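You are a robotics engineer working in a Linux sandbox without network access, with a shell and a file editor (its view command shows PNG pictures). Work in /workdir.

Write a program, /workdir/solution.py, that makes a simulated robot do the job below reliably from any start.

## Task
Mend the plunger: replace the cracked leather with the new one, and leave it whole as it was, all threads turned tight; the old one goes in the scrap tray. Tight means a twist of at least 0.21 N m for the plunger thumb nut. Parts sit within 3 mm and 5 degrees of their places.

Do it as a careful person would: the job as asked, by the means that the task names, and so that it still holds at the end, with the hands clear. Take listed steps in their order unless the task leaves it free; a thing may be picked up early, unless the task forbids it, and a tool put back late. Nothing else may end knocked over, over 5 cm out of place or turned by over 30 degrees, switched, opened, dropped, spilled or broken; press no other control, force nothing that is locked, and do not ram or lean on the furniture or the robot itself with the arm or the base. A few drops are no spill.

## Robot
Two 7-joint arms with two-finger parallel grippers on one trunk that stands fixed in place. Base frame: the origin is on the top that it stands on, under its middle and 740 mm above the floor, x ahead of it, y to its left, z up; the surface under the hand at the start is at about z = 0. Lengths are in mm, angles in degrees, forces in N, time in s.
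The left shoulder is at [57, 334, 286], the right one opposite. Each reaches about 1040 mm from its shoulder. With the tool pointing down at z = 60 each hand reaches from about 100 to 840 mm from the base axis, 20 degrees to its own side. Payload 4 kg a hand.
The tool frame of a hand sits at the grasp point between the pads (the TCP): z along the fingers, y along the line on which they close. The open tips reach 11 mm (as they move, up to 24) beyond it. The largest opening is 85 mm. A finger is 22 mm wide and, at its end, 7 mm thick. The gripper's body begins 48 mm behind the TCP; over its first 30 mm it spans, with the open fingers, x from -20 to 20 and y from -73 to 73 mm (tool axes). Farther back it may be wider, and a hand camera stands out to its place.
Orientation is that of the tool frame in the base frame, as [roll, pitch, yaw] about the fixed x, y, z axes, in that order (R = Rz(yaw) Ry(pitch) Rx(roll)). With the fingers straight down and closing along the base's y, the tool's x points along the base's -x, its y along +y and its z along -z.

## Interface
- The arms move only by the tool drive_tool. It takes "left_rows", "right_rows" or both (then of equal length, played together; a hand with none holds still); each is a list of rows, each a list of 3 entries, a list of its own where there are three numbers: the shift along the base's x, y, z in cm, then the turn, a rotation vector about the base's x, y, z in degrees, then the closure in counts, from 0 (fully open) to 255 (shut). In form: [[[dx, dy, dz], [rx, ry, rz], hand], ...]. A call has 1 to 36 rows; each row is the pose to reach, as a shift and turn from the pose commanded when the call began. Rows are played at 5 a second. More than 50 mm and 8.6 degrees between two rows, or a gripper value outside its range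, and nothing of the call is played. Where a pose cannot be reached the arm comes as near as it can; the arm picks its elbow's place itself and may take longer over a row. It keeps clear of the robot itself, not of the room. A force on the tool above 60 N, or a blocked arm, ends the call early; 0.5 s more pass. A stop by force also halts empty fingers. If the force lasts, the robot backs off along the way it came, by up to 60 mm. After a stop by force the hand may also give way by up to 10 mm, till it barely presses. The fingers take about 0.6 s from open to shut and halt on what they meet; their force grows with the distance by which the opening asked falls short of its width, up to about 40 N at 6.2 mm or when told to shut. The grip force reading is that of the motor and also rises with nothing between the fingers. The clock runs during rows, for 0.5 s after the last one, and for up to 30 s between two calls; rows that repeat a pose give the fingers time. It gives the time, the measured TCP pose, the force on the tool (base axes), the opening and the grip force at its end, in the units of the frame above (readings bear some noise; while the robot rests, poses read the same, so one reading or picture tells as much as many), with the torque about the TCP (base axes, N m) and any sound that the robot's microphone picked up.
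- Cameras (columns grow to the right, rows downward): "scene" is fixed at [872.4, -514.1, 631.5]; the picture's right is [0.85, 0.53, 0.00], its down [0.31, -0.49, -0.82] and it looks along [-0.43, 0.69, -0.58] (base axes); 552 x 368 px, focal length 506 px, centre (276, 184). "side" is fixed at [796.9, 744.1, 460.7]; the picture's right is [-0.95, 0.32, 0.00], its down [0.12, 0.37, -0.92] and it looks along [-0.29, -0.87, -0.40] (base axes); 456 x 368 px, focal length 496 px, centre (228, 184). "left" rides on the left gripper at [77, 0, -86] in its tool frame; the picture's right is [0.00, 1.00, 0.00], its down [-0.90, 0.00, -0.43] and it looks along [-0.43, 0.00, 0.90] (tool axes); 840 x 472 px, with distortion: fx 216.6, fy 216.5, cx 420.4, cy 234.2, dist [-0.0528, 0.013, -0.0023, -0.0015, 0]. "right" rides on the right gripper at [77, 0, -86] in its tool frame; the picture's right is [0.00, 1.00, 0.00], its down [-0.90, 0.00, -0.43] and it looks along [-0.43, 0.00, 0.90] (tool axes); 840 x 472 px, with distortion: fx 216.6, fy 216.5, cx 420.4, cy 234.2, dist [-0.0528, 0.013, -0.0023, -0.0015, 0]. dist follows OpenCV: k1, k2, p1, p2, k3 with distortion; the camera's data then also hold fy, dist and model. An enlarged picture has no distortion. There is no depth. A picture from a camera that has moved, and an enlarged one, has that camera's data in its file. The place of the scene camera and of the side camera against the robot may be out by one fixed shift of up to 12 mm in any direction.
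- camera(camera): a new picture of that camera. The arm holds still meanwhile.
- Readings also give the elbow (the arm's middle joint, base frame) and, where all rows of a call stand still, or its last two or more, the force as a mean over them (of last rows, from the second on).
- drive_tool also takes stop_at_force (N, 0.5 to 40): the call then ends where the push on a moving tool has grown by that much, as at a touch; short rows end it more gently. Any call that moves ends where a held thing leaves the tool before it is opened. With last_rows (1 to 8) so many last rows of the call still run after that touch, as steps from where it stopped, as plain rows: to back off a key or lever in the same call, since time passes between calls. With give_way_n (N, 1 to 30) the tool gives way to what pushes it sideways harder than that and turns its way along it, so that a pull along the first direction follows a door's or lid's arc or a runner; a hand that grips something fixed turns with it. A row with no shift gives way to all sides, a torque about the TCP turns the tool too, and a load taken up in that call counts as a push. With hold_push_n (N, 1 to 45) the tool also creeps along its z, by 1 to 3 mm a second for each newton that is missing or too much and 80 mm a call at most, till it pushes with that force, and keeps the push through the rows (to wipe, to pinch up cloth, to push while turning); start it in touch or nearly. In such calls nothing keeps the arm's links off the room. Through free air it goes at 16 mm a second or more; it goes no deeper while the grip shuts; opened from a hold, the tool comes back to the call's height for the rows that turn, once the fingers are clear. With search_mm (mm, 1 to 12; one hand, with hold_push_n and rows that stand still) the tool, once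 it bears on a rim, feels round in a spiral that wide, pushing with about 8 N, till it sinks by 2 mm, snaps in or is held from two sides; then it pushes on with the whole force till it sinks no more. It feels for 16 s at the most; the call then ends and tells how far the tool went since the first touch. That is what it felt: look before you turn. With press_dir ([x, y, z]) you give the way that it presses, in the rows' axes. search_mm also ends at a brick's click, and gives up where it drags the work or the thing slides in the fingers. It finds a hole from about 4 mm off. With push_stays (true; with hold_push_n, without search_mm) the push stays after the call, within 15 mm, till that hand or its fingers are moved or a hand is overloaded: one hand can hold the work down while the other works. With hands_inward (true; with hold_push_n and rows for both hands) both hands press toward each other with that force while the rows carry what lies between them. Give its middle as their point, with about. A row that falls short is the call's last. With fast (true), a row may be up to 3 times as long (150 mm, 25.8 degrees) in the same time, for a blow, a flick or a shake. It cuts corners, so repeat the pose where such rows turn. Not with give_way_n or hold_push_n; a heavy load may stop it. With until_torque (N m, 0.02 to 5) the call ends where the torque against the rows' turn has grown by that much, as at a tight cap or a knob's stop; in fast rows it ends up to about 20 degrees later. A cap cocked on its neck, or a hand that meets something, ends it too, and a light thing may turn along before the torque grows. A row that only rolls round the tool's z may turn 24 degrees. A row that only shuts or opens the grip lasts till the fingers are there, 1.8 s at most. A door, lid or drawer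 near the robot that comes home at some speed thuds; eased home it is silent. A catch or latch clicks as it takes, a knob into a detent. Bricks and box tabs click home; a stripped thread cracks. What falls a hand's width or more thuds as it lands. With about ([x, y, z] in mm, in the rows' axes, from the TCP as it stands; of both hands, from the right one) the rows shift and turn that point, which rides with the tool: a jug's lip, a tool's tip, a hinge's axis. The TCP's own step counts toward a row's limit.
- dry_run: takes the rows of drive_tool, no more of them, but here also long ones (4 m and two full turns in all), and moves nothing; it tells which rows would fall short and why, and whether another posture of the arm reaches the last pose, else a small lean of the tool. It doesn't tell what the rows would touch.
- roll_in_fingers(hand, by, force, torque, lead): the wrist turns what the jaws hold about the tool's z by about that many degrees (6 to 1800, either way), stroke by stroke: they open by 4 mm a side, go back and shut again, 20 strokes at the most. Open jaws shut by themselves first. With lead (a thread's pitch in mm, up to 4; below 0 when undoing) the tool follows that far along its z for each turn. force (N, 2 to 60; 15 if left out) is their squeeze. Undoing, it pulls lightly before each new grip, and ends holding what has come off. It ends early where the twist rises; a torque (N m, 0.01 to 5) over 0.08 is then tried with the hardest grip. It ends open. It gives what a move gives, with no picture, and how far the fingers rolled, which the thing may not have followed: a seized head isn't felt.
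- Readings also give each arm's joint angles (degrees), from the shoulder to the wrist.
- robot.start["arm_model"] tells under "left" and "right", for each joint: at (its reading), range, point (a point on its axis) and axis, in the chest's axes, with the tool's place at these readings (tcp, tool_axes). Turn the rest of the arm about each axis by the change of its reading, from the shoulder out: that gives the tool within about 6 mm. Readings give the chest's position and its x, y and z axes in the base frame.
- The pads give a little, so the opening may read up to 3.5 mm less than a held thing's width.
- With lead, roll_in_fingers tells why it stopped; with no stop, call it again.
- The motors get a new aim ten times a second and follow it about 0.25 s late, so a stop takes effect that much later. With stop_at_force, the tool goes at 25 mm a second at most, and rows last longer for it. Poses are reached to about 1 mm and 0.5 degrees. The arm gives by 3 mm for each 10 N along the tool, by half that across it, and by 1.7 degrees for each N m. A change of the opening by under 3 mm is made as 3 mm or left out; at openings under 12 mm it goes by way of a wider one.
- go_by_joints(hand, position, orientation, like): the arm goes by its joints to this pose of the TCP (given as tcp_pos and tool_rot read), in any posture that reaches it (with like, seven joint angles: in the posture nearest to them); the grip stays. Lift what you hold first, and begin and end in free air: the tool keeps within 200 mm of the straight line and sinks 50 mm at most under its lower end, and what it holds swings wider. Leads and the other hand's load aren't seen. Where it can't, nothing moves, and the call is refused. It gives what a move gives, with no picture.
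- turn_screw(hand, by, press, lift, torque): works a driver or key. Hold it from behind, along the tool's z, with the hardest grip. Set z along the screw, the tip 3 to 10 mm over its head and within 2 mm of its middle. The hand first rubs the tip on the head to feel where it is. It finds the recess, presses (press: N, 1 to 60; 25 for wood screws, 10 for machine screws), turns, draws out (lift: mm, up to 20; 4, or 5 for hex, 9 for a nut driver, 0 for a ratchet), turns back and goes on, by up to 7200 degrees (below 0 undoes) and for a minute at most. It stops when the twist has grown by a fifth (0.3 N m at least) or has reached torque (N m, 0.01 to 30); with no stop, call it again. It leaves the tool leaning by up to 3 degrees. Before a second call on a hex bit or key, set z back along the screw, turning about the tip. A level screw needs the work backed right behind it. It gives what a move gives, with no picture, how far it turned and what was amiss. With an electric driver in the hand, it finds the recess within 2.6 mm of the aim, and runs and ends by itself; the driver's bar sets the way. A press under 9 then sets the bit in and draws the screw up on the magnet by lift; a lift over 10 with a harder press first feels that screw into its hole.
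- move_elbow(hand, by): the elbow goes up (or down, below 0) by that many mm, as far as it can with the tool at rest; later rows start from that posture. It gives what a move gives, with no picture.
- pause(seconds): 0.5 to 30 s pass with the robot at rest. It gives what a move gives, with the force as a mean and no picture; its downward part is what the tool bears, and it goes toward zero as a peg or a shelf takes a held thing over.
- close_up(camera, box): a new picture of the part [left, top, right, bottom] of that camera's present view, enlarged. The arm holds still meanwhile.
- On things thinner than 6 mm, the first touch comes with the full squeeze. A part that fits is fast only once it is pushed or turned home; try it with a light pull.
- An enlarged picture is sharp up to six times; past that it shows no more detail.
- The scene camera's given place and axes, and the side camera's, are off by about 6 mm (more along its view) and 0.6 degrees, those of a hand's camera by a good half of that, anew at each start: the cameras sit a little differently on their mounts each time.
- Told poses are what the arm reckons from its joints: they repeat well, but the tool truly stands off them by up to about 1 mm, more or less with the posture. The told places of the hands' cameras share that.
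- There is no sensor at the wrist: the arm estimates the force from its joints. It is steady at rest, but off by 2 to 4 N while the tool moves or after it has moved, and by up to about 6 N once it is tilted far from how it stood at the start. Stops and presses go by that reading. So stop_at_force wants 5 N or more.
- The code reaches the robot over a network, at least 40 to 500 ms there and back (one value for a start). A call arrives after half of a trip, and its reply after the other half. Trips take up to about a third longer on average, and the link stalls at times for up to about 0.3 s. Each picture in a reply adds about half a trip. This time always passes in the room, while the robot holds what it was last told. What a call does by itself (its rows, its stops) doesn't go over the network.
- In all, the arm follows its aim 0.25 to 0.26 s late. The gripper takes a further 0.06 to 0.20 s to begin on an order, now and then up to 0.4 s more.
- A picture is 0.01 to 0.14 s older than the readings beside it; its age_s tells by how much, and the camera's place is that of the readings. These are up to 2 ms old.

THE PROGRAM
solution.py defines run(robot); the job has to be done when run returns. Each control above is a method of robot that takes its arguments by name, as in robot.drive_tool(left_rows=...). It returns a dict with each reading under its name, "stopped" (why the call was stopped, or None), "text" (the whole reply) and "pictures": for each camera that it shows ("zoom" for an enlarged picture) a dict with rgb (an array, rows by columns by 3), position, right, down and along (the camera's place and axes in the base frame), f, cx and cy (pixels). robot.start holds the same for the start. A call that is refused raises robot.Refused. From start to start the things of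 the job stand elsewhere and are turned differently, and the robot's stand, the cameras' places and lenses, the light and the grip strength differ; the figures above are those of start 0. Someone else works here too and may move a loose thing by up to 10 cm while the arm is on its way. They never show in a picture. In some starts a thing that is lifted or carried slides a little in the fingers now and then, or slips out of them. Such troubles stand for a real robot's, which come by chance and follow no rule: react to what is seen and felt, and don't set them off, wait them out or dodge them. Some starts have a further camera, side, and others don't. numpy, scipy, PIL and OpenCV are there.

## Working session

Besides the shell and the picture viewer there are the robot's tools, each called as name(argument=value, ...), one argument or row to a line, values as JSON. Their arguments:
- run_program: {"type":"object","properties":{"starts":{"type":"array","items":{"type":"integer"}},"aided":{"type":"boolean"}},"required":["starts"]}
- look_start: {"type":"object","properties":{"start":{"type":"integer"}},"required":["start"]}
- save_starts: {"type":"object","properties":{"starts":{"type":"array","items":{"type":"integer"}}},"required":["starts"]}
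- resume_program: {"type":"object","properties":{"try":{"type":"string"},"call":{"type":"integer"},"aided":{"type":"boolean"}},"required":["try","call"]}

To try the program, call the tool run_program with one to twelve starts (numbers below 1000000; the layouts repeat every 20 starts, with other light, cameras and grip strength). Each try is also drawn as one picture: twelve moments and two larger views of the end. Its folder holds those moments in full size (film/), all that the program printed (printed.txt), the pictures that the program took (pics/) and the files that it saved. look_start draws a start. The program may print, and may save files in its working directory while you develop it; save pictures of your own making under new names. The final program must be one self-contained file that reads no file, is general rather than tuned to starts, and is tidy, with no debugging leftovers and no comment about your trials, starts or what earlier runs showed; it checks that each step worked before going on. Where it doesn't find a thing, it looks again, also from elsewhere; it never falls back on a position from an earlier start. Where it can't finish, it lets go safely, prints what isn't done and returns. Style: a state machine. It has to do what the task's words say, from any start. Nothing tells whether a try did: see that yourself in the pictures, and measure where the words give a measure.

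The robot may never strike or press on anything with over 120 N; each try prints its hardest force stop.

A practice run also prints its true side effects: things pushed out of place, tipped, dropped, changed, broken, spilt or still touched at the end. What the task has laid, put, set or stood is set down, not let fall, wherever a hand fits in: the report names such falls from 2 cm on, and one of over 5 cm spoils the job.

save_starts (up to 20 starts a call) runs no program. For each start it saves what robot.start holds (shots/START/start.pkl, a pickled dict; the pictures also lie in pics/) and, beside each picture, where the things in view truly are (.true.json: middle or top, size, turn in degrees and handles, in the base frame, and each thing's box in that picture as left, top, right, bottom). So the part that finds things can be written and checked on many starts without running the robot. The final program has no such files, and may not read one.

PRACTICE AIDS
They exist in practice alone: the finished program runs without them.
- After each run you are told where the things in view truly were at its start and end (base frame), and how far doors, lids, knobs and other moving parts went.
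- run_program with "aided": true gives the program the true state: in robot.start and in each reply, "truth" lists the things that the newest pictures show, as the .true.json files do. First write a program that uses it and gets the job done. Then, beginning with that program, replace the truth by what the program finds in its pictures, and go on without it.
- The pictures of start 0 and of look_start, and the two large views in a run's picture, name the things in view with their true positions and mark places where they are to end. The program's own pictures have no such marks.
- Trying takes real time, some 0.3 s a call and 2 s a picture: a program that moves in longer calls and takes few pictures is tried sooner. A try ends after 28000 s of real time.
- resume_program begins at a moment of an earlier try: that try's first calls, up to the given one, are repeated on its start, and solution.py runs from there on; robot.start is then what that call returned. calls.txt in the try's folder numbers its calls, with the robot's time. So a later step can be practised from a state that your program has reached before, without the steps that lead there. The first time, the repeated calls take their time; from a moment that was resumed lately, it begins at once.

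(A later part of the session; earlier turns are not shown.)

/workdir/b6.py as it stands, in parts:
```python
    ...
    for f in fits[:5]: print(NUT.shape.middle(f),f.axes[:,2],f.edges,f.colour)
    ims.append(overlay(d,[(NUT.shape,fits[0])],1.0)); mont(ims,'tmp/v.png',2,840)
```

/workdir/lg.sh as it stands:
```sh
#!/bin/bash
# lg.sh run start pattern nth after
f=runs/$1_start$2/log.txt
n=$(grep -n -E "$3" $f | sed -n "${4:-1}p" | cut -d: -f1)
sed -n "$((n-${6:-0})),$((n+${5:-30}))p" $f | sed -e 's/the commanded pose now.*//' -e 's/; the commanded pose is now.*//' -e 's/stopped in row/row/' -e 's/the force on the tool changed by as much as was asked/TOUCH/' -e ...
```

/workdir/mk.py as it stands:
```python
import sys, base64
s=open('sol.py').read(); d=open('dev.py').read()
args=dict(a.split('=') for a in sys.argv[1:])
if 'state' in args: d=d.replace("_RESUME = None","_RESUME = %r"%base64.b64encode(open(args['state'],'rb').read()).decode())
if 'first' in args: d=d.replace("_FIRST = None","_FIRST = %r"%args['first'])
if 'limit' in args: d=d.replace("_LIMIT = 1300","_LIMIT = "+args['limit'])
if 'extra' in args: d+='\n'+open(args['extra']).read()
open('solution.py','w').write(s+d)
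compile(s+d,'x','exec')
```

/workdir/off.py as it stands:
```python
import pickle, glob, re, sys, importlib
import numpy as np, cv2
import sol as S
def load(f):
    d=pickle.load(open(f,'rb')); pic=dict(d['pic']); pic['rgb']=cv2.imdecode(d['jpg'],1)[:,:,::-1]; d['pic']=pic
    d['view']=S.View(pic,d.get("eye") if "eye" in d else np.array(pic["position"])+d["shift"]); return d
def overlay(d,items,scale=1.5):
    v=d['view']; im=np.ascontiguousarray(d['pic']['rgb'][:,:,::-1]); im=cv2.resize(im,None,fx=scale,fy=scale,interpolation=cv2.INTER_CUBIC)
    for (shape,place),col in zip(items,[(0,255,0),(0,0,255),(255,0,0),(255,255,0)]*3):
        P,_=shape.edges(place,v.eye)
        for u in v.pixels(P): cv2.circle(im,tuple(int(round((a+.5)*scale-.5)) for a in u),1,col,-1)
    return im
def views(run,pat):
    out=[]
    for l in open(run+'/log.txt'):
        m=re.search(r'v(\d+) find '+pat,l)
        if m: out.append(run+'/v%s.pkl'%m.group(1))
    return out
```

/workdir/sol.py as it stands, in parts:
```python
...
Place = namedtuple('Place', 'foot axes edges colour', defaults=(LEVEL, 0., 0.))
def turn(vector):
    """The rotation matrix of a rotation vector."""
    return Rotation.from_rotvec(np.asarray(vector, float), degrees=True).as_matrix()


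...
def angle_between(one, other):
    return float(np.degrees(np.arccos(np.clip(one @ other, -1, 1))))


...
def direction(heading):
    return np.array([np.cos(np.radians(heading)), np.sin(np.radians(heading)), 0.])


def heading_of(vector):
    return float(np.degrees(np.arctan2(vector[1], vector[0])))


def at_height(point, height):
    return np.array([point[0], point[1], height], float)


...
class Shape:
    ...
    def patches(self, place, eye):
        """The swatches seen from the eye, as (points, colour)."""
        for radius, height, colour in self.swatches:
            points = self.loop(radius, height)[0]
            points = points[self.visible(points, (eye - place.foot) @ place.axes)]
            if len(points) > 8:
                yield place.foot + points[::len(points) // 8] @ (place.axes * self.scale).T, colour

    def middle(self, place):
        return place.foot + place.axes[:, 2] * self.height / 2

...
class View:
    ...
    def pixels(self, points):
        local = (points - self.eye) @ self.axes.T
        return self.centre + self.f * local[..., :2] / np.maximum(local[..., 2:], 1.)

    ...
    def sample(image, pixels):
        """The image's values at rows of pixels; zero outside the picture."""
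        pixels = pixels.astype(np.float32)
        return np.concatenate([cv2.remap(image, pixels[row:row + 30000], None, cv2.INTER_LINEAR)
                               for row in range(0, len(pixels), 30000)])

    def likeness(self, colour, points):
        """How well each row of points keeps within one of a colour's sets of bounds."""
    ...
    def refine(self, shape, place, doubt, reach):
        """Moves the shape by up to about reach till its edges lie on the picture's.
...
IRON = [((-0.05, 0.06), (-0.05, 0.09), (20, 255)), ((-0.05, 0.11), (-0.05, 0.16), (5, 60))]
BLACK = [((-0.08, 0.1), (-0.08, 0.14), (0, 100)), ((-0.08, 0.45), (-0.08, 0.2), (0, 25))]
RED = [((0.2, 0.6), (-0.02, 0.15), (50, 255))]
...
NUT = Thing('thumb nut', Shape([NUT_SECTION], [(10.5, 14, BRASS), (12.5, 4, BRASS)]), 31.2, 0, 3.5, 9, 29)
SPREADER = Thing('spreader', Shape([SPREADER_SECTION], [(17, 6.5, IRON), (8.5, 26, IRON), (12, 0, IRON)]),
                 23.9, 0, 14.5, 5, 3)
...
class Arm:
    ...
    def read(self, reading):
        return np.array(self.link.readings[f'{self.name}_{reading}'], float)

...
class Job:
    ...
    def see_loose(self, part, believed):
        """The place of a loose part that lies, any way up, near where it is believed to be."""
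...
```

```bash
cd /workdir; python3 - <<'E'
import off,sol as S,numpy as np,cv2
ims=[]
for n in (139,143,125,101):
    d=off.load('runs/024_start142/v%03d.pkl'%n); v=d['view']
    ax=np.array([407-396.7,-144+149.1,0]); 
    foot=np.array([396.7,-149.1,29.9]) if n>130 else np.array([401.5,-101.9,30])
    h=S.heading_of(ax) if n>130 else 30
    pl=S.Place(foot,S.turn(112*S.direction(h+90)))
    f=v.refine(S.SPREADER.shape,pl,(9,9,5,10,10,10),3)
    print(n,f.foot.round(1),f.edges,f.colour)
    for pts,col in S.SPREADER.shape.patches(f,v.eye):
        t=v.sample(v.tint,v.pixels(pts[None]))[0]
        print('   ',v.likeness(col,pts[None]).round(2),t[:9].round(2).tolist() if 0 else [(round(float(a),2),round(float(b),2),int(c)) for a,b,c in t[:9]])
    ims.append(cv2.resize(off.overlay(d,[(S.SPREADER.shape,f)],1),(760,428)))
cv2.imwrite('tmp/v.png',np.vstack([np.hstack(ims[:2]),np.hstack(ims[2:])]))
E
```

```text
139 [ 395.8 -149.7   27.6] 0.768449049323197 0.53330994
    [0.26] [(0.09, 0.18, 84), (0.09, 0.17, 103), (0.1, 0.18, 84), (0.08, 0.2, 62), (0.1, 0.17, 31), (0.12, 0.24, 34), (0.13, 0.28, 40), (0.13, 0.28, 42), (0.14, 0.27, 42)]
    [0.81] [(0.08, 0.13, 87), (0.08, 0.13, 87), (0.08, 0.15, 71), (0.07, 0.13, 65), (0.06, 0.13, 63), (0.08, 0.15, 68), (0.08, 0.15, 65), (0.1, 0.17, 63), (0.1, 0.19, 59)]
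143 [ 395.7 -149.8   28.2] 0.7154978646698581 0.2689279
    [0.3] [(0.07, 0.16, 90), (0.1, 0.19, 87), (0.09, 0.19, 84), (0.08, 0.19, 64), (0.09, 0.22, 43), (0.12, 0.21, 56), (0.1, 0.23, 56), (0.13, 0.24, 52)]
    [0.23] [(0.18, 0.26, 25), (0.13, 0.29, 33), (0.1, 0.19, 70), (0.09, 0.18, 73), (0.1, 0.19, 70), (0.11, 0.22, 60), (0.12, 0.27, 47), (0.13, 0.27, 44), (0.16, 0.31, 33)]
125 [ 400.8 -103.8   27.7] 0.7129785523157742 0.30832347
    [0.26] [(0.09, 0.16, 76), (0.1, 0.22, 58), (0.1, 0.22, 42), (0.15, 0.18, 15), (0.11, 0.22, 13), (0.11, 0.24, 36), (0.12, 0.26, 38), (0.14, 0.3, 34), (0.12, 0.22, 40)]
    [0.35] [(0.23, 0.3, 15), (-0.04, -0.01, 63), (-0.02, -0.01, 72), (-0.03, -0.01, 75), (0.14, 0.22, 21), (0.13, 0.29, 31), (0.16, 0.33, 26), (0.16, 0.34, 26), (0.16, 0.31, 27)]
101 [ 401.  -103.8   28. ] 0.7173417266148784 0.27993143
    [0.18] [(0.08, 0.15, 82), (0.09, 0.23, 65), (0.1, 0.22, 50), (0.12, 0.24, 18), (0.14, 0.24, 16), (0.11, 0.26, 40), (0.11, 0.25, 43), (0.13, 0.27, 40), (0.12, 0.21, 46)]
    [0.38] [(0.2, 0.34, 20), (-0.05, -0.01, 75), (-0.03, -0.0, 83), (-0.03, -0.0, 87), (0.13, 0.21, 26), (0.12, 0.28, 36), (0.15, 0.31, 31), (0.16, 0.28, 32), (0.16, 0.3, 31)]
```

View /workdir/tmp/v.png

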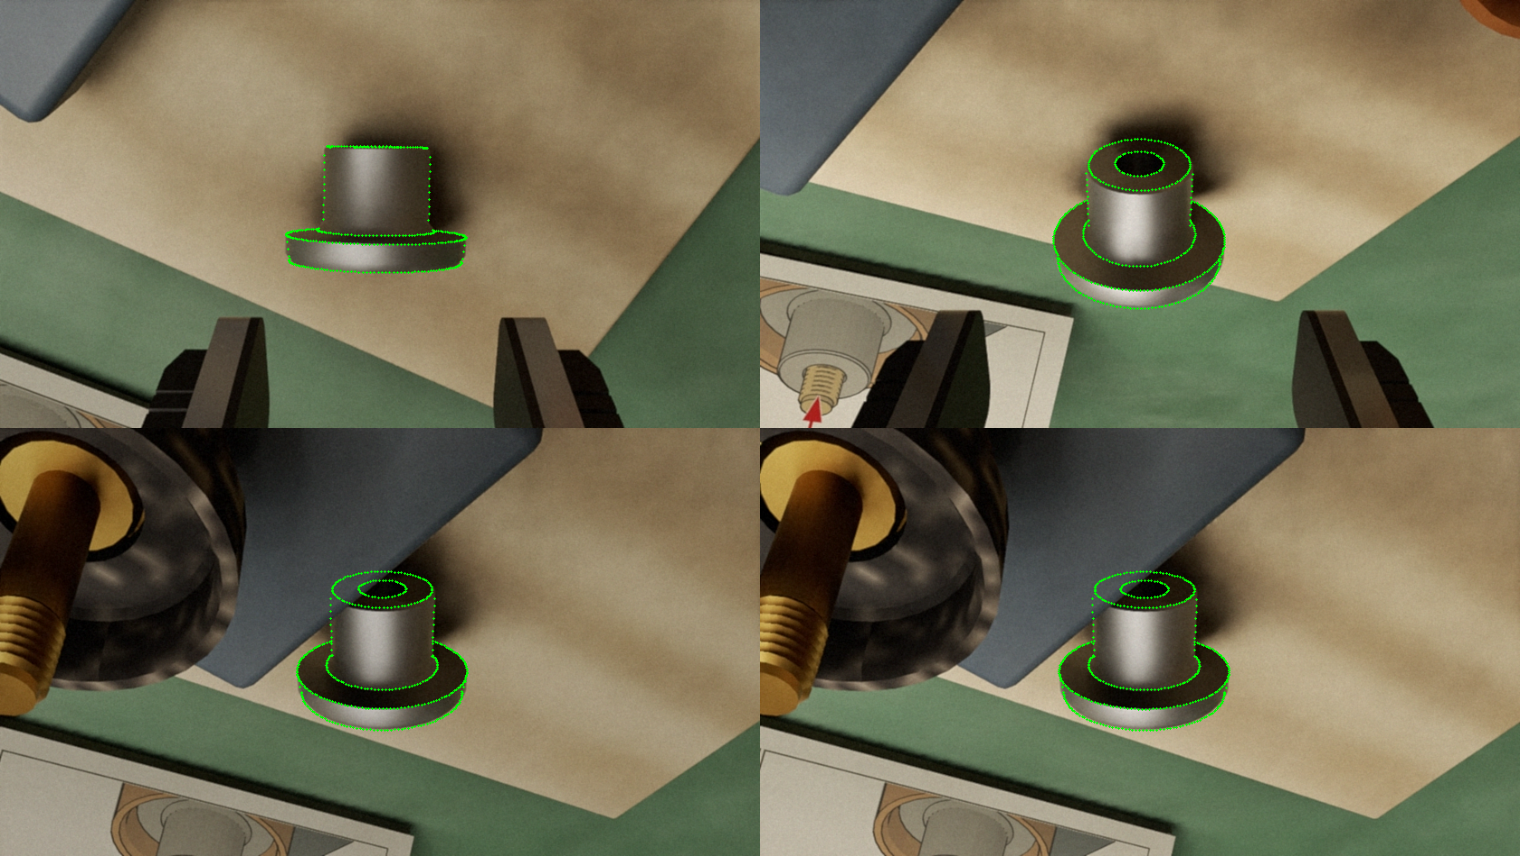

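```bash
cd /workdir; python3 - <<'E'
s=open('sol.py').read()
def rep(a,b):
    global s
    assert s.count(a)==1,(s.count(a),a)
    s=s.replace(a,b)
rep('''BLACK = [((-0.08, 0.1)''','''IRON_END = IRON + [((0.05, 0.18), (0.13, 0.33), (10, 95))]      # it mirrors the board when it faces sideways
BLACK = [((-0.08, 0.1)''')
rep('''(8.5, 26, IRON), (12, 0, IRON)]),''','''(8.5, 26, IRON_END), (12, 0, IRON_END)]),''')
open('sol.py','w').write(s)
E
python3 - <<'E'
import off,sol as S,numpy as np,cv2,pickle
class J(S.Job):
    def __init__(s): pass
for n in (139,143,125,101,113,153,167):
    d=off.load('runs/024_start142/v%03d.pkl'%n); v=d['view']
    j=J(); 
    st=pickle.load(open('runs/024_start142/s134.pkl','rb'))
    ALL={t.name:t for t in (S.NUT,S.SPREADER,S.NEW,S.OLD,S.TRAY,S.BOARD,S.BLOCK,S.LEAFLET)}
    j.places={ALL[a[1]]:S.Place(*b[1]) for a,b in st['job']['places'][1]}
    class A: view=staticmethod(lambda *a: v)
    j.main=A
    t=np.array(d['truth']['iron spreader']['centre'])
    f=j.see_loose(S.SPREADER,S.Place(S.at_height(t,9)))
    print(n,(S.SPREADER.shape.middle(f)-t).round(1),round(S.angle_between(f.axes[:,2],S.UP)),round(f.edges,2),round(float(f.colour),2))
E
python3 mk.py state=runs/023_start142/s088.pkl limit=250
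```

```text
139 [0.3 0.8 1.1] 112 0.67 0.62
143 [0.5 0.7 0.5] 113 0.65 0.64
125 [0.8 0.3 0.7] 113 0.63 0.59
101 [0.7 0.1 0.8] 112 0.65 0.57
113 [0.7 0.3 0.8] 112 0.66 0.6
153 [0.9 0.7 0.4] 113 0.65 0.63
167 [0.7 0.8 0.4] 113 0.63 0.63
```

resume_program(
  try="023_start142",
  call=88,
  aided=true,
)

```text
start 142: the program ran to its end; ended at 599 s after 139 calls; force stops 0; side effects: none; picture: runs/025_start142/film.png
truly, at the start (base frame, mm): plunger body middle [449.0, -17.0, 53.0], turned 78.0 degrees; new leather middle [512.0, -166.0, 18.0], turned 29.0 degrees; iron spreader middle [447.0, -23.0, 74.0], turned 78.0 degrees; plunger thumb nut middle [447.0, -23.0, 94.0], turned 78.0 degrees; cracked leather middle [447.0, -23.0, 66.0], turned 78.0 degrees; scrap top [438.0, 176.0, 13.0], turned 92.0 degrees; scrap tray middle [438.0, 176.0, 23.0], turned 92.0 degrees; plunger work board middle [474.0, 12.0, 5.0], turned 92.0 degrees; plunger leaflet middle [205.0, 34.0, 133.0], turned 93.0 degrees
truly, at the end (base frame, mm): plunger body middle [448.0, -17.0, 53.0], turned 78.0 degrees; new leather middle [447.0, -23.0, 67.0], turned 49.0 degrees; iron spreader middle [447.0, -23.0, 75.0], turned 106.0 degrees; plunger thumb nut middle [447.0, -24.0, 99.0], turned -119.0 degrees; cracked leather middle [438.0, 177.0, 22.0], turned 88.0 degrees; scrap top [438.0, 176.0, 13.0], turned 92.0 degrees; plunger work board middle [474.0, 12.0, 5.0], turned 92.0 degrees; scrap tray middle [438.0, 176.0, 23.0], turned 92.0 degrees; plunger leaflet middle [205.0, 34.0, 133.0], turned 93.0 degrees
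TIME UP
```

```bash
cd /workdir; python3 mk.py extra=x4.py limit=1700
```

```text
(no output)
```

run_program(
  starts=[160,161,162,163,164,165,166,167,168,169,170,171],
  aided=true,
)

```text
start 160: the program ran to its end; ended at 903 s after 320 calls; force stops 0; side effects: none; picture: runs/026_start160/film.png
truly, at the start (base frame, mm): plunger body middle [547.0, 37.0, 53.0], turned 47.0 degrees; new leather middle [517.0, -135.0, 18.0], turned -40.0 degrees; iron spreader middle [543.0, 32.0, 74.0], turned 47.0 degrees; plunger thumb nut middle [543.0, 32.0, 94.0], turned 47.0 degrees; cracked leather middle [543.0, 32.0, 66.0], turned 47.0 degrees; scrap top [485.0, 225.0, 13.0], turned 92.0 degrees; plunger leaflet middle [234.0, -28.0, 133.0], turned 93.0 degrees; scrap tray middle [485.0, 225.0, 23.0], turned 92.0 degrees; plunger work board middle [522.0, 61.0, 5.0], turned 92.0 degrees
truly, at the end (base frame, mm): plunger body middle [547.0, 37.0, 53.0], turned 47.0 degrees; new leather middle [544.0, 31.0, 66.0], turned -45.0 degrees; iron spreader middle [544.0, 32.0, 74.0], turned 60.0 degrees; plunger thumb nut middle [543.0, 32.0, 94.0], turned 114.0 degrees; cracked leather middle [487.0, 223.0, 22.0], turned 53.0 degrees; scrap top [485.0, 225.0, 13.0], turned 92.0 degrees; scrap tray middle [485.0, 225.0, 23.0], turned 92.0 degrees
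Setback in "scrap": dropped on purpose
Setback in "fit": dropped on purpose
The plunger is mended: new leather in, nut tight, cracked leather in the scrap tray.

start 161: the program ran to its end; ended at 1156 s after 485 calls; force stops 0; side effects: none; picture: runs/026_start161/film.png
truly, at the start (base frame, mm): plunger body middle [555.0, 44.0, 53.0], turned 75.0 degrees; new leather middle [469.0, -180.0, 14.0], turned -157.0 degrees; iron spreader middle [553.0, 38.0, 74.0], turned 75.0 degrees; plunger thumb nut middle [553.0, 38.0, 94.0], turned 75.0 degrees; cracked leather middle [553.0, 38.0, 66.0], turned 75.0 degrees; scrap top [498.0, 233.0, 13.0], turned 89.0 degrees; scrap tray middle [498.0, 233.0, 23.0], turned 89.0 degrees; plunger leaflet middle [208.0, 58.0, 133.0], turned 94.0 degrees; plunger work board middle [526.0, 68.0, 5.0], turned 89.0 degrees
truly, at the end (base frame, mm): plunger body middle [554.0, 44.0, 53.0], turned 75.0 degrees; new leather middle [552.0, 37.0, 66.0], turned -84.0 degrees; iron spreader middle [553.0, 38.0, 74.0], turned -98.0 degrees; plunger thumb nut middle [553.0, 38.0, 94.0], turned 69.0 degrees; cracked leather middle [498.0, 234.0, 22.0], turned 65.0 degrees; scrap top [498.0, 234.0, 13.0], turned 89.0 degrees; scrap tray middle [498.0, 234.0, 23.0], turned 89.0 degrees
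Setback in "park": stopped in row 5 (left hand): the held thing left the tool; the commanded pose is now the measured one
Setback in "fit": dropped on purpose
Setback in "fit": dropped on purpose
Setback in "fetch": the left hand fell short of its aim
Setback in "fetch": the left hand fell short of its aim
Setback in "recover": the left hand fell short of its aim
Setback in "fit": stopped in row 9 (left hand): the held thing left the tool; the commanded pose is now the measured one
Setback in "park": stopped in row 4 (left hand): the held thing left the tool; the commanded pose is now the measured one
The plunger is mended: new leather in, nut tight, cracked leather in the scrap tray.

start 162: the program ran to its end; ended at 737 s after 299 calls; force stops 0; side effects: none; picture: runs/026_start162/film.png
truly, at the start (base frame, mm): plunger body middle [449.0, -17.0, 53.0], turned 78.0 degrees; new leather middle [512.0, -166.0, 18.0], turned 29.0 degrees; iron spreader middle [447.0, -23.0, 74.0], turned 78.0 degrees; plunger thumb nut middle [447.0, -23.0, 94.0], turned 78.0 degrees; cracked leather middle [447.0, -23.0, 66.0], turned 78.0 degrees; scrap top [438.0, 176.0, 13.0], turned 92.0 degrees; scrap tray middle [438.0, 176.0, 23.0], turned 92.0 degrees; plunger leaflet middle [205.0, 34.0, 133.0], turned 93.0 degrees; plunger work board middle [474.0, 12.0, 5.0], turned 92.0 degrees
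truly, at the end (base frame, mm): plunger body middle [449.0, -17.0, 53.0], turned 78.0 degrees; new leather middle [441.0, -20.0, 69.0], turned 81.0 degrees; iron spreader middle [383.0, -324.0, 15.0], turned -142.0 degrees; plunger thumb nut middle [561.0, -6.0, 16.0], turned 67.0 degrees; cracked leather middle [438.0, 176.0, 22.0], turned 157.0 degrees; scrap top [438.0, 176.0, 13.0], turned 92.0 degrees; scrap tray middle [438.0, 176.0, 23.0], turned 92.0 degrees
Setback in "scrap": dropped on purpose
Setback in "fit": stopped in row 4 (right hand): the held thing left the tool; the commanded pose is now the measured one
Setback in "fit": dropped on purpose
Setback in "park": stopped in row 7 (right hand): the held thing left the tool; the commanded pose is now the measured one
Setback in "park": the spreader cannot be made out in the fingers
Setback in "park": the spreader cannot be made out in the fingers
Setback in "park": the spreader cannot be made out in the fingers
Setback in "park": the spreader cannot be made out in the fingers
Setback in "park": the spreader cannot be made out in the fingers
Setback in "park": the spreader cannot be made out in the fingers
Setback in "park": the spreader cannot be made out in the fingers
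Setback in "park": the spreader cannot be made out in the fingers
Setback in "park": the spreader cannot be made out in the fingers
Setback in "park": the spreader cannot be made out in the fingers
Setback in "park": the spreader cannot be made out in the fingers
Setback in "park": the spreader cannot be made out in the fingers
While letting go: the spreader cannot be made out in the fingers
Not done: the new leather is not fitted; the spreader is not fitted; the thumb nut is not fitted; the nut is not tight.

start 163: the program ran to its end; ended at 1703 s after 901 calls; force stops 0; side effects: none; picture: runs/026_start163/film.png
truly, at the start (base frame, mm): plunger body middle [563.0, -36.0, 53.0], turned 90.0 degrees; new leather middle [519.0, -153.0, 18.0], turned -115.0 degrees; iron spreader middle [563.0, -42.0, 74.0], turned 90.0 degrees; plunger thumb nut middle [563.0, -42.0, 94.0], turned 90.0 degrees; cracked leather middle [563.0, -42.0, 66.0], turned 90.0 degrees; scrap top [491.0, 167.0, 13.0], turned 88.0 degrees; scrap tray middle [491.0, 167.0, 23.0], turned 88.0 degrees; plunger leaflet middle [265.0, 1.0, 133.0], turned 91.0 degrees; plunger work board middle [517.0, 1.0, 5.0], turned 88.0 degrees
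truly, at the end (base frame, mm): plunger body middle [563.0, -36.0, 53.0], turned 90.0 degrees; new leather middle [563.0, -42.0, 67.0], turned -174.0 degrees; iron spreader middle [563.0, -42.0, 75.0], turned 133.0 degrees; plunger thumb nut middle [579.0, -48.0, 89.0], turned -153.0 degrees; cracked leather middle [491.0, 167.0, 22.0], turned 99.0 degrees; scrap top [491.0, 167.0, 13.0], turned 88.0 degrees; plunger work board middle [517.0, 1.0, 5.0], turned 88.0 degrees; plunger leaflet middle [265.0, 1.0, 133.0], turned 91.0 degrees; scrap tray middle [491.0, 167.0, 23.0], turned 88.0 degrees
Setback in "fit": dropped on purpose
Setback in "fetch": the fingers missed the spreader
Setback in "fit": stopped in row 6 (right hand): the held thing left the tool; the commanded pose is now the measured one
Setback in "fetch": stopped in row 3 (right hand): the held thing left the tool; the commanded pose is now the measured one
Setback in "fit": dropped on purpose
Setback in "fetch": the thumb nut cannot be made out
Setback in "fetch": the thumb nut cannot be made out
Setback in "fetch": the thumb nut cannot be made out
Setback in "fetch": the thumb nut cannot be made out
Setback in "fetch": the thumb nut cannot be made out
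Setback in "fetch": the thumb nut cannot be made out
Setback in "fetch": the thumb nut cannot be made out
TIME UP

start 164: the program ran to its end; ended at 1702 s after 783 calls; force stops 0; side effects: none; picture: runs/026_start164/film.png
truly, at the start (base frame, mm): plunger body middle [429.0, 49.0, 53.0], turned 128.0 degrees; new leather middle [468.0, -190.0, 18.0], turned 75.0 degrees; iron spreader middle [433.0, 44.0, 74.0], turned 128.0 degrees; plunger thumb nut middle [433.0, 44.0, 94.0], turned 128.0 degrees; cracked leather middle [433.0, 44.0, 66.0], turned 128.0 degrees; scrap top [397.0, 190.0, 13.0], turned 93.0 degrees; plunger work board middle [437.0, 27.0, 5.0], turned 93.0 degrees; scrap tray middle [397.0, 190.0, 23.0], turned 93.0 degrees; plunger leaflet middle [186.0, -6.0, 133.0], turned 92.0 degrees
truly, at the end (base frame, mm): plunger body middle [429.0, 49.0, 53.0], turned 128.0 degrees; new leather middle [468.0, -190.0, 18.0], turned 75.0 degrees; iron spreader middle [389.0, -83.0, 22.0], turned -128.0 degrees; plunger thumb nut middle [514.0, 112.0, 16.0], turned -156.0 degrees; cracked leather middle [427.0, 47.0, 91.0], turned 81.0 degrees; scrap top [397.0, 190.0, 13.0], turned 93.0 degrees; plunger leaflet middle [186.0, -6.0, 133.0], turned 92.0 degrees; plunger work board middle [437.0, 27.0, 5.0], turned 93.0 degrees; scrap tray middle [397.0, 190.0, 23.0], turned 93.0 degrees
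Setback in "scrap": dropped on purpose
Setback in "fetch": the cracked leather cannot be made out
Setback in "fetch": the cracked leather cannot be made out
Setback in "fetch": the cracked leather cannot be made out
Setback in "fetch": the cracked leather cannot be made out
Setback in "fetch": the cracked leather cannot be made out
Setback in "fetch": the cracked leather cannot be made out
Setback in "fetch": the cracked leather cannot be made out
TIME UP

start 165: the program ran to its end; ended at 651 s after 295 calls; force stops 0; side effects: none; picture: runs/026_start165/film.png
truly, at the start (base frame, mm): plunger body middle [508.0, -14.0, 53.0], turned 124.0 degrees; new leather middle [534.0, -212.0, 18.0], turned -18.0 degrees; iron spreader middle [511.0, -19.0, 74.0], turned 124.0 degrees; plunger thumb nut middle [511.0, -19.0, 94.0], turned 124.0 degrees; cracked leather middle [511.0, -19.0, 66.0], turned 124.0 degrees; scrap top [487.0, 160.0, 13.0], turned 90.0 degrees; plunger leaflet middle [236.0, 10.0, 133.0], turned 103.0 degrees; plunger work board middle [518.0, -4.0, 5.0], turned 90.0 degrees; scrap tray middle [487.0, 160.0, 23.0], turned 90.0 degrees
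truly, at the end (base frame, mm): plunger body middle [506.0, -14.0, 53.0], turned 125.0 degrees; new leather middle [509.0, -20.0, 67.0], turned -9.0 degrees; iron spreader middle [509.0, -19.0, 75.0], turned -28.0 degrees; plunger thumb nut middle [510.0, -20.0, 103.0], turned 125.0 degrees; cracked leather middle [487.0, 161.0, 22.0], turned 85.0 degrees; scrap top [487.0, 160.0, 13.0], turned 90.0 degrees; plunger work board middle [518.0, -5.0, 5.0], turned 90.0 degrees; plunger leaflet middle [236.0, 10.0, 133.0], turned 103.0 degrees; scrap tray middle [487.0, 160.0, 23.0], turned 90.0 degrees
Setback in "scrap": dropped on purpose
Setback in "fit": dropped on purpose
Setback in "start_thread": the right hand fell short of its aim
Setback in "recover": stopped in row 2 (right hand): the held thing left the tool; the commanded pose is now the measured one
Setback in "recover": the right hand fell short of its aim
Setback in "recover": the right hand fell short of its aim
Setback in "recover": the right hand fell short of its aim
Setback in "recover": the right hand fell short of its aim
Setback in "recover": the right hand fell short of its aim
Setback in "recover": the right hand fell short of its aim
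Setback in "recover": the right hand fell short of its aim
Setback in "recover": the right hand fell short of its aim
Setback in "recover": the right hand fell short of its aim
Setback in "recover": the right hand fell short of its aim
Setback in "recover": the right hand fell short of its aim
Setback in "recover": the right hand fell short of its aim
While letting go: the right hand fell short of its aim
Not done: the thumb nut is not fitted; the nut is not tight.

start 166: the program ran to its end; ended at 887 s after 420 calls; force stops 0; side effects: none; picture: runs/026_start166/film.png
truly, at the start (base frame, mm): plunger body middle [504.0, 1.0, 53.0], turned 114.0 degrees; new leather middle [504.0, -219.0, 15.0], turned -55.0 degrees; iron spreader middle [507.0, -5.0, 74.0], turned 114.0 degrees; plunger thumb nut middle [507.0, -5.0, 94.0], turned 114.0 degrees; cracked leather middle [507.0, -5.0, 66.0], turned 114.0 degrees; scrap top [469.0, 184.0, 13.0], turned 91.0 degrees; scrap tray middle [469.0, 184.0, 23.0], turned 91.0 degrees; plunger work board middle [501.0, 20.0, 5.0], turned 91.0 degrees; plunger leaflet middle [203.0, 23.0, 133.0], turned 94.0 degrees
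truly, at the end (base frame, mm): plunger body middle [504.0, 1.0, 53.0], turned 114.0 degrees; new leather middle [508.0, -4.0, 67.0], turned -8.0 degrees; iron spreader middle [507.0, -4.0, 75.0], turned 166.0 degrees; plunger thumb nut middle [587.0, 107.0, 16.0], turned -171.0 degrees; cracked leather middle [469.0, 185.0, 22.0], turned 125.0 degrees; scrap top [469.0, 185.0, 13.0], turned 91.0 degrees; scrap tray middle [469.0, 185.0, 23.0], turned 91.0 degrees
Setback in "fit": dropped on purpose
Setback in "fit": dropped on purpose
Setback in "fetch": the fingers missed the thumb nut
Setback in "fetch": the fingers missed the thumb nut
Setback in "fetch": the fingers missed the thumb nut
Setback in "fetch": the fingers missed the thumb nut
Setback in "fetch": the fingers missed the thumb nut
Setback in "fetch": the fingers missed the thumb nut
Setback in "fetch": the thumb nut cannot be made out
Setback in "fetch": the fingers missed the thumb nut
Setback in "fetch": the fingers missed the thumb nut
Setback in "fetch": the fingers missed the thumb nut
Not done: the thumb nut is not fitted; the nut is not tight.

start 167: the program ran to its end; ended at 897 s after 337 calls; force stops 0; side effects: none; picture: runs/026_start167/film.png
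truly, at the start (base frame, mm): plunger body middle [507.0, 46.0, 53.0], turned 99.0 degrees; new leather middle [469.0, -127.0, 18.0], turned -76.0 degrees; iron spreader middle [508.0, 39.0, 74.0], turned 99.0 degrees; plunger thumb nut middle [508.0, 39.0, 94.0], turned 99.0 degrees; cracked leather middle [508.0, 39.0, 66.0], turned 99.0 degrees; scrap top [482.0, 222.0, 13.0], turned 91.0 degrees; scrap tray middle [482.0, 222.0, 23.0], turned 91.0 degrees; plunger work board middle [514.0, 57.0, 5.0], turned 91.0 degrees; plunger leaflet middle [211.0, 29.0, 133.0], turned 104.0 degrees
truly, at the end (base frame, mm): plunger body middle [506.0, 46.0, 53.0], turned 99.0 degrees; new leather middle [469.0, -128.0, 18.0], turned -76.0 degrees; iron spreader middle [570.0, -111.0, 22.0], turned 91.0 degrees; plunger thumb nut middle [599.0, 144.0, 16.0], turned 138.0 degrees; cracked leather middle [510.0, 34.0, 69.0], turned 106.0 degrees; scrap top [481.0, 222.0, 13.0], turned 91.0 degrees; scrap tray middle [481.0, 222.0, 23.0], turned 91.0 degrees
Setback in "scrap": dropped on purpose
Setback in "recover": the plunger cannot be made out
Setback in "recover": the plunger cannot be made out
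Setback in "recover": the plunger cannot be made out
Setback in "recover": the plunger cannot be made out
Setback in "recover": the plunger cannot be made out
Setback in "recover": the plunger cannot be made out
Setback in "recover": the plunger cannot be made out
Setback in "recover": the plunger cannot be made out
Setback in "recover": the plunger cannot be made out
Setback in "recover": the plunger cannot be made out
Setback in "recover": the plunger cannot be made out
Setback in "recover": the plunger cannot be made out
Setback in "recover": the plunger cannot be made out
Setback in "recover": the plunger cannot be made out
Setback in "recover": the plunger cannot be made out
Not done: the new leather is not fitted; the spreader is not fitted; the thumb nut is not fitted; the nut is not tight; the cracked leather is not in the scrap tray.

start 168: the program ran to its end; ended at 1254 s after 638 calls; force stops 0; side effects: none; picture: runs/026_start168/film.png
truly, at the start (base frame, mm): plunger body middle [468.0, -38.0, 53.0], turned 97.0 degrees; new leather middle [466.0, -192.0, 18.0], turned 67.0 degrees; iron spreader middle [469.0, -44.0, 74.0], turned 97.0 degrees; plunger thumb nut middle [469.0, -44.0, 94.0], turned 97.0 degrees; cracked leather middle [469.0, -44.0, 66.0], turned 97.0 degrees; scrap top [493.0, 154.0, 13.0], turned 88.0 degrees; scrap tray middle [493.0, 154.0, 23.0], turned 88.0 degrees; plunger leaflet middle [190.0, 18.0, 133.0], turned 81.0 degrees; plunger work board middle [516.0, -12.0, 5.0], turned 88.0 degrees
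truly, at the end (base frame, mm): plunger body middle [468.0, -37.0, 53.0], turned 97.0 degrees; new leather middle [470.0, -43.0, 67.0], turned 44.0 degrees; iron spreader middle [469.0, -43.0, 75.0], turned -164.0 degrees; plunger thumb nut middle [413.0, -93.0, 16.0], turned 67.0 degrees; cracked leather middle [493.0, 155.0, 22.0], turned 98.0 degrees; scrap top [493.0, 154.0, 13.0], turned 88.0 degrees; scrap tray middle [493.0, 154.0, 23.0], turned 88.0 degrees
Setback in "fit": dropped on purpose
Setback in "fit": dropped on purpose
Setback in "fetch": the thumb nut cannot be made out
Setback in "fetch": the thumb nut cannot be made out
Setback in "fetch": the thumb nut cannot be made out
Setback in "fetch": the thumb nut cannot be made out
Setback in "fetch": the thumb nut cannot be made out
Setback in "fetch": the thumb nut cannot be made out
Setback in "fetch": the thumb nut cannot be made out
Setback in "fetch": the thumb nut cannot be made out
Setback in "fetch": the thumb nut cannot be made out
Setback in "fetch": the thumb nut cannot be made out
Setback in "fetch": the thumb nut cannot be made out
Not done: the thumb nut is not fitted; the nut is not tight.

start 169: the program ran to its end; ended at 960 s after 366 calls; force stops 0; side effects: none; picture: runs/026_start169/film.png
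truly, at the start (base frame, mm): plunger body middle [533.0, 38.0, 53.0], turned 113.0 degrees; new leather middle [557.0, -164.0, 16.0], turned -23.0 degrees; iron spreader middle [536.0, 32.0, 74.0], turned 113.0 degrees; plunger thumb nut middle [536.0, 32.0, 94.0], turned 113.0 degrees; cracked leather middle [536.0, 32.0, 66.0], turned 113.0 degrees; scrap top [471.0, 227.0, 13.0], turned 100.0 degrees; plunger leaflet middle [212.0, 13.0, 133.0], turned 96.0 degrees; plunger work board middle [529.0, 69.0, 5.0], turned 100.0 degrees; scrap tray middle [471.0, 227.0, 23.0], turned 100.0 degrees
truly, at the end (base frame, mm): plunger body middle [533.0, 38.0, 53.0], turned 113.0 degrees; new leather middle [537.0, 32.0, 66.0], turned -129.0 degrees; iron spreader middle [537.0, 32.0, 74.0], turned -85.0 degrees; plunger thumb nut middle [536.0, 32.0, 94.0], turned 130.0 degrees; cracked leather middle [473.0, 225.0, 22.0], turned -165.0 degrees; scrap top [471.0, 227.0, 13.0], turned 100.0 degrees; scrap tray middle [471.0, 227.0, 23.0], turned 100.0 degrees
Setback in "scrap": dropped on purpose
Setback in "fit": dropped on purpose
Setback in "fetch": the fingers missed the spreader
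The plunger is mended: new leather in, nut tight, cracked leather in the scrap tray.

start 170: the program ran to its end; ended at 1126 s after 453 calls; force stops 0; side effects: none; picture: runs/026_start170/film.png
truly, at the start (base frame, mm): plunger body middle [448.0, 9.0, 53.0], turned 42.0 degrees; new leather middle [380.0, -143.0, 18.0], turned -171.0 degrees; iron spreader middle [443.0, 5.0, 74.0], turned 42.0 degrees; plunger thumb nut middle [443.0, 5.0, 94.0], turned 42.0 degrees; cracked leather middle [443.0, 5.0, 66.0], turned 42.0 degrees; scrap top [535.0, 154.0, 13.0], turned 53.0 degrees; plunger leaflet middle [224.0, 172.0, 133.0], turned 40.0 degrees; scrap tray middle [535.0, 154.0, 23.0], turned 53.0 degrees; plunger work board middle [459.0, 5.0, 5.0], turned 53.0 degrees
truly, at the end (base frame, mm): plunger body middle [450.0, 7.0, 53.0], turned 42.0 degrees; new leather middle [445.0, 3.0, 66.0], turned -171.0 degrees; iron spreader middle [446.0, 2.0, 74.0], turned 161.0 degrees; plunger thumb nut middle [445.0, 3.0, 94.0], turned 56.0 degrees; cracked leather middle [540.0, 154.0, 22.0], turned 132.0 degrees; scrap top [538.0, 152.0, 13.0], turned 52.0 degrees; plunger leaflet middle [177.0, -196.0, 137.0], turned -51.0 degrees
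Setback in "scrap": dropped on purpose
Setback in "fetch": the left hand fell short of its aim
Setback in "recover": the left hand fell short of its aim
Setback in "recover": the plunger cannot be made out
Setback in "recover": the plunger cannot be made out
Setback in "recover": the plunger cannot be made out
Setback in "fetch": stopped in row 3 (left hand): the arm was blocked; the commanded pose is now the measured one
Setback in "fetch": stopped in row 18 (left hand): the arm was blocked (hand on something outside); the commanded pose is now the measured one
Setback in "fit": dropped on purpose
The plunger is mended: new leather in, nut tight, cracked leather in the scrap tray.

start 171: the program ran to its end; ended at 1557 s after 659 calls; force stops 0; side effects: none; picture: runs/026_start171/film.png
truly, at the start (base frame, mm): plunger body middle [554.0, 73.0, 53.0], turned 119.0 degrees; new leather middle [477.0, -145.0, 18.0], turned 167.0 degrees; iron spreader middle [557.0, 67.0, 74.0], turned 119.0 degrees; plunger thumb nut middle [557.0, 67.0, 94.0], turned 119.0 degrees; cracked leather middle [557.0, 67.0, 66.0], turned 119.0 degrees; scrap top [487.0, 216.0, 13.0], turned 94.0 degrees; scrap tray middle [487.0, 216.0, 23.0], turned 94.0 degrees; plunger leaflet middle [270.0, -42.0, 133.0], turned 93.0 degrees; plunger work board middle [528.0, 54.0, 5.0], turned 94.0 degrees
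truly, at the end (base frame, mm): plunger body middle [554.0, 73.0, 53.0], turned 119.0 degrees; new leather middle [557.0, 67.0, 67.0], turned 172.0 degrees; iron spreader middle [557.0, 67.0, 75.0], turned 58.0 degrees; plunger thumb nut middle [550.0, 52.0, 89.0], turned -69.0 degrees; cracked leather middle [487.0, 217.0, 22.0], turned 109.0 degrees; scrap top [487.0, 216.0, 13.0], turned 94.0 degrees; scrap tray middle [487.0, 216.0, 23.0], turned 94.0 degrees
Setback in "fit": dropped on purpose
Setback in "fetch": the fingers missed the thumb nut
Setback in "fit": dropped on purpose
Setback in "fetch": the thumb nut cannot be made out
Setback in "fetch": the thumb nut cannot be made out
Setback in "fetch": the thumb nut cannot be made out
Setback in "fetch": the thumb nut cannot be made out
Setback in "fetch": the thumb nut cannot be made out
Setback in "fetch": the thumb nut cannot be made out
Setback in "fetch": the left hand fell short of its aim
Setback in "fetch": the thumb nut cannot be made out
Setback in "fetch": the thumb nut cannot be made out
Setback in "fetch": the thumb nut cannot be made out
Not done: the thumb nut is not fitted; the nut is not tight.
```

```bash
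cd /workdir; W=200 ./lg.sh 026 170 "DROP" 1 75 0 | grep -v " odd "
```

```text
 374.8 DROP cracked leather lifting at [-0.7,3.1,44]
 376.3     #101 driv l [442.5,8.1,126.5] [-180,0,-40] F [-0.4,-0.8,0] Tz 0.07 o 58.1 g 0.1 j [33,36,-9,90,7,53,-6]  
 377.3     #102 driv l [442.4,8.2,136] [-180,-0,-40] F [0.4,0,-0.6] Tz 0.14 o 58.1 g 0.0 j [33,36,-9,89,7,54,-5]  
 378.9     #103 driv l [442.4,8.2,135.7] [-180,0,-40] F [0.5,-0.1,-0.7] Tz 0.12 o 0.0 g 23.5 j [33,36,-9,89,7,54,-5]  
 378.9 STATE recover call 103 [] cracked leather
 380.5     #104 driv l [442.3,8.2,135.7] [-180,0,-40] F [0.4,-0.1,-0.8] Tz 0.14 o 40.0 g 0.0 j [33,36,-9,89,7,54,-5]  
 381.5     #105 driv l [443.3,5.3,138.6] [-180,0,-40] F [-1,1.1,-0.4] Tz 0.13 o 40.0 g 0.1 j [34,36,-9,89,7,55,-5]  
 381.5   stack [] [443.6,5,58] ['0:0.60/0.74','1:0.37/0.71'] cam [73.6,2.2,-79.8]
 381.5 STATE fetch call 106 [] None
 382.9     #107 driv l [443.2,5.3,139.7] [-180,0,-40] F [0,1.3,-1.1] Tz 0.14 o 62.9 g 0.1 j [34,36,-9,89,7,55,-6]  
 382.9   v108 loose cracked leather [442.1,10.5,60.2] tilt 0 e0.44 c0.77 err [0.1,-0.5,-0.4] 8
 387.6     #109 driv l [386.4,56.2,239.8] [-180,-0,-40] F [-0.9,-1.1,0.4] Tz 0.06 o 62.9 g 0.1 j [31,20,-11,95,4,65,-4]  
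 390.4     #111 driv l [400.4,50.6,300.6] [180,0,-40] F [-0.1,0,-1] Tz 0.13 o 62.9 g 0.1 j [30,19,-11,84,3,76,-3]  
 394.0     #113 driv l [283.7,-113.7,300.5] [180,-0,-63] F [-1.3,1,-0.5] Tz 0.1 o 62.9 g 0.0 j [51,27,-19,72,9,80,-7]  
 398.6     #115 driv l [74.6,-27.2,136.5] [-180,15,-130] F [-0.8,-1.2,0.4] Tz -0.05 o 62.9 g 0.0 j [71,32,-33,106,27,63,10]  
 399.5     #116 driv l [74.5,-27.8,105.1] [180,15,-130] F [-0.8,-0.1,-0.4] Tz 0.05 o 62.9 g 0.1 j [72,36,-32,107,29,59,8]  
 399.5   v117 loose cracked leather [65.4,-15.2,25.8] tilt 90 e0.47 c0.60 err [-384.3,-22.9,-43.1] 8
 403.9     #118 driv l [74.7,-27.5,137.3] [180,15,-130] F [-0.3,0,-0.4] Tz 0.14 o 62.9 g 0.1 j [71,32,-33,105,27,63,10]  
 407.4     #119 driv l [386.8,56.1,240.7] [180,0,-40] F [-1.1,0.6,-0.4] Tz 0.05 o 62.9 g 0.0 j [31,20,-11,94,4,65,-4]  
 410.2     #121 driv l [400.5,50.1,300.4] [180,0,-40] F [-0.9,0.6,-1.3] Tz 0.1 o 62.9 g 0.0 j [31,19,-11,84,3,76,-3]  
 414.1     #123 driv l [283.5,-114.1,299.4] [-180,0,-63] F [-0.2,-0.2,-1.8] Tz 0.05 o 62.9 g 0.1 j [51,28,-20,72,9,80,-7]  
 418.9     #125 driv l [527.5,205.6,300.4] [180,0,-15] F [-1.3,0.2,-1.2] Tz 0.13 o 62.9 g 0.0 j [13,24,-2,76,0,79,0]  
 423.3     #127 driv l [393.9,406.8,136.8] [180,15,40] F [0.9,-0.3,-0.5] Tz 0.08 o 62.9 g 0.0 j [-9,27,12,108,-12,59,-11]  
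 424.5     #128 driv l [394.3,406.9,79.9] [180,15,40] F [1,0.3,-1.2] Tz 0.07 o 62.9 g 0.1 j [-10,33,10,111,-14,50,-9]  
 424.5   v129 loose cracked leather [360.8,376.4,6.7] tilt 20 e0.17 c0.32 err [-83.6,363.7,-54.4] 8
 428.7     #130 driv l [394.5,407,137.4] [180,15,40] F [-0.5,0.4,-2.2] Tz 0.1 o 62.9 g 0.0 j [-9,27,12,108,-12,59,-11]  
 432.1     #131 driv l [391.6,58.5,245.4] [-180,0,-40] F [8.8,9,9.3] Tz -0.02 o 65.9 g 7.5 j [29,20,-13,93,5,66,-4]  
 433.1     #132 driv l [391.5,57.7,244.4] [-179,-0,-40] F [15.3,11.6,15.1] Tz -0.2 o 67.3 g 12.2 j [29,20,-13,94,6,66,-4]  
 433.1   SETBACK fetch the left hand fell short of its aim {'new leather': ([381,-144,18],0),'iron spreader': ([307,-64,22],0),'plunger thumb nut': ([472,-120,16],0),'cracked leather': ([450,-2,69],8)
 433.1 STATE recover call 132 [] None
 436.0     #133 driv l [393,58.1,246.7] [-179,-0,-41] F [1.7,-0.3,-1.3] Tz 0.08 o 77.7 g 0.2 j [29,20,-14,93,6,66,-4]  
 437.4     #134 driv l [380.5,53.5,369.6] [180,-0,-40] F [-0.8,0.8,-1.2] Tz 0.04 o 77.7 g 0.2 j [29,15,-14,77,3,87,-4]  
 437.4   SETBACK recover the left hand fell short of its aim {'new leather': ([381,-144,18],0),'iron spreader': ([307,-64,22],0),'plunger thumb nut': ([472,-120,16],0),'cracked leather': ([450,-2,69],
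 437.4 STATE recover call 134 [] None
 438.7     #135 driv l [380.7,53.6,369.5] [180,-0,-40] F [-0.7,0.6,-1.2] Tz 0.04 o 85.1 g 0.0 j [29,15,-14,77,3,87,-4]  
 439.7     #136 driv l [380.8,53.3,379.3] [180,-0,-40] F [0.6,0.6,-1.4] Tz 0.09 o 85.1 g 0.0 j [29,15,-14,75,3,89,-4]  
 444.0     #137 go_b l [400.3,379.9,380.4] [180,-0,8] F [-0.7,0,0] Tz 0.14 o 85.1 g 0.0 j [-48,7,-45,87,5,87,-4]  
 447.5     #138 driv l [442.8,5.1,138.2] [180,0,-40] F [-0.6,0.1,-1.5] Tz 0.17 o 85.1 g 0.1 j [13,45,-48,88,36,63,-29]  
 450.5     #140 driv l [443.9,5.2,139.1] [-180,0,20] F [-0.9,0.2,0.4] Tz 0.07 o 85.1 g 0.1 j [20,40,-32,88,24,58,-79]  
 452.8     #142 driv l [443.9,5.1,380.5] [180,0,19] F [-0.8,-0.9,0.2] Tz 0.05 o 85.1 g 0.1 j [22,30,-35,57,17,97,-71]  
 456.9     #143 go_b l [399.4,380.5,380.1] [180,0,8] F [-1.6,0.7,-0.4] Tz 0.14 o 85.1 g 0.0 j [-47,6,-43,87,4,87,-4]  
 456.9   v144 find plunger [446.6,0.8,9] axis [0,0,1] e0.61 c0.89 err None None
 461.5     #145 driv l [447.3,0.2,138.7] [180,0,-40] F [-1.4,-0.6,-0.7] Tz 0.06 o 85.1 g 0.0 j [13,45,-47,86,35,63,-28]  
 463.9     #147 driv l [446.7,0.2,380.5] [180,-0,-40] F [0,-0.5,-1.6] Tz 0.08 o 85.1 g 0.1 j [16,35,-53,55,28,100,-18]  
 467.6     #148 go_b l [399.2,380.5,380.3] [180,0,8] F [-0.7,-0.3,-0.8] Tz 0.07 o 85.1 g 0.0 j [-48,6,-45,87,4,87,-4]  
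 467.6   v149 find plunger [446.6,0.8,9] axis [0,0,1] e0.60 c0.89 err None None
 472.6     #150 driv l [447.2,-0.2,138.6] [180,0,-101] F [-1.4,-0.1,-0.8] Tz 0.18 o 85.1 g 0.0 j [9,50,-57,86,44,68,25]  
 472.6   SETBACK read_stack the plunger cannot be made out  ['1:0.27/0.77','0:0.30/0.48','1:0.26/0.83','0:0.26/0.54','1:0.21/0.62','0:0.24/0.44','1:0.13/0.39','0:0.14/0.39']
 472.6   SETBACK recover the plunger cannot be made out {'new leather': ([381,-144,18],0),'iron spreader': ([308,-64,22],0),'plunger thumb nut': ([472,-120,16],0),'cracked leather': ([450,-2,69],8),'s
 472.6 STATE recover call 151 [] None
 474.1     #152 driv l [447.2,0.1,138.8] [180,0,-101] F [-1.4,0,-0.9] Tz 0.19 o 85.1 g 0.1 j [9,50,-57,86,44,68,25]  
 476.7     #153 driv l [447.1,0.4,139] [-180,-0,-40] F [-0.3,0.2,-0.9] Tz 0.05 o 85.1 g 0.1 j [15,43,-43,87,32,62,-26]  
 479.4     #155 driv l [447.3,0.7,138.8] [-180,0,19] F [-0.4,0,-0.6] Tz 0.09 o 85.1 g 0.0 j [23,39,-28,87,20,58,-76]  
 481.7     #157 driv l [446.5,0.9,380.8] [180,0,19] F [-0.8,-0.1,-0.6] Tz 0.14 o 85.1 g 0.0 j [24,30,-32,55,16,97,-70]  
 485.7     #158 go_b l [399.9,380.1,380.1] [180,0,8] F [-0.4,0.6,-0.6] Tz 0.05 o 85.1 g 0.0 j [-47,7,-44,87,5,87,-4]  
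 485.7   v159 find plunger [446.6,0.8,9] axis [0,0,1] e0.61 c0.89 err None None
 490.3     #160 driv l [446.4,0.2,139.1] [-180,-0,-41] F [0.3,0.9,-0.3] Tz 0.04 o 85.1 g 0.0 j [13,45,-47,87,36,63,-28]  
 492.7     #162 driv l [446.2,1,380.1] [-180,-0,-41] F [-0.1,-0.6,-0.4] Tz 0.11 o 85.1 g 0.1 j [16,35,-52,55,27,99,-18]  
 496.4     #163 go_b l [399.9,380.5,379.7] [180,-0,8] F [0.4,0.6,0.3] Tz 0.15 o 85.1 g 0.1 j [-48,7,-45,87,5,87,-4]  
 496.4   v164 find plunger [446.7,0.8,9] axis [0,0,1] e0.59 c0.89 err None None
 501.4     #165 driv l [446.7,-0.3,138.8] [-180,-0,-101] F [-0.9,0.4,-1.4] Tz 0.08 o 85.1 g 0.0 j [9,50,-58,86,44,68,25]  
 501.4   SETBACK read_stack the plunger cannot be made out  ['1:0.17/0.61','0:0.22/0.33','1:0.20/0.78','0:0.25/0.35','1:0.20/0.60','0:0.22/0.41','1:0.12/0.39','0:0.13/0.34']
 501.4   SETBACK recover the plunger cannot be made out {'new leather': ([381,-144,18],0),'iron spreader': ([308,-64,22],0),'plunger thumb nut': ([472,-120,16],0),'cracked leather': ([450,-2,69],8),'s
 501.4 STATE recover call 166 [] None
 502.9     #167 driv l [446.8,-0,139.1] [-180,-0,-101] F [-1.2,0.3,-1.4] Tz 0.09 o 85.1 g 0.1 j [9,50,-58,86,44,68,25]  
 505.5     #168 driv l [446.7,0.3,139.6] [-180,0,-40] F [0.1,-0.5,-0.5] Tz 0.09 o 85.1 g 0.1 j [15,44,-43,86,32,62,-26]  
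 508.3     #170 driv l [446.6,1.3,139.1] [180,0,20] F [-0.3,-0.8,-1] Tz 0.06 o 85.1 g 0.1 j [22,40,-29,87,21,58,-77]  
 510.6     #172 driv l [446.4,1.5,380.5] [-180,0,20] F [-1.6,1,-1.3] Tz 0.12 o 85.1 g 0.0 j [24,30,-32,55,15,97,-70]  
 514.6     #173 go_b l [399.3,380.1,379.7] [-180,0,8] F [-0.3,0.4,-0.8] Tz 0.22 o 85.1 g 0.1 j [-49,7,-46,87,5,87,-4]  
```

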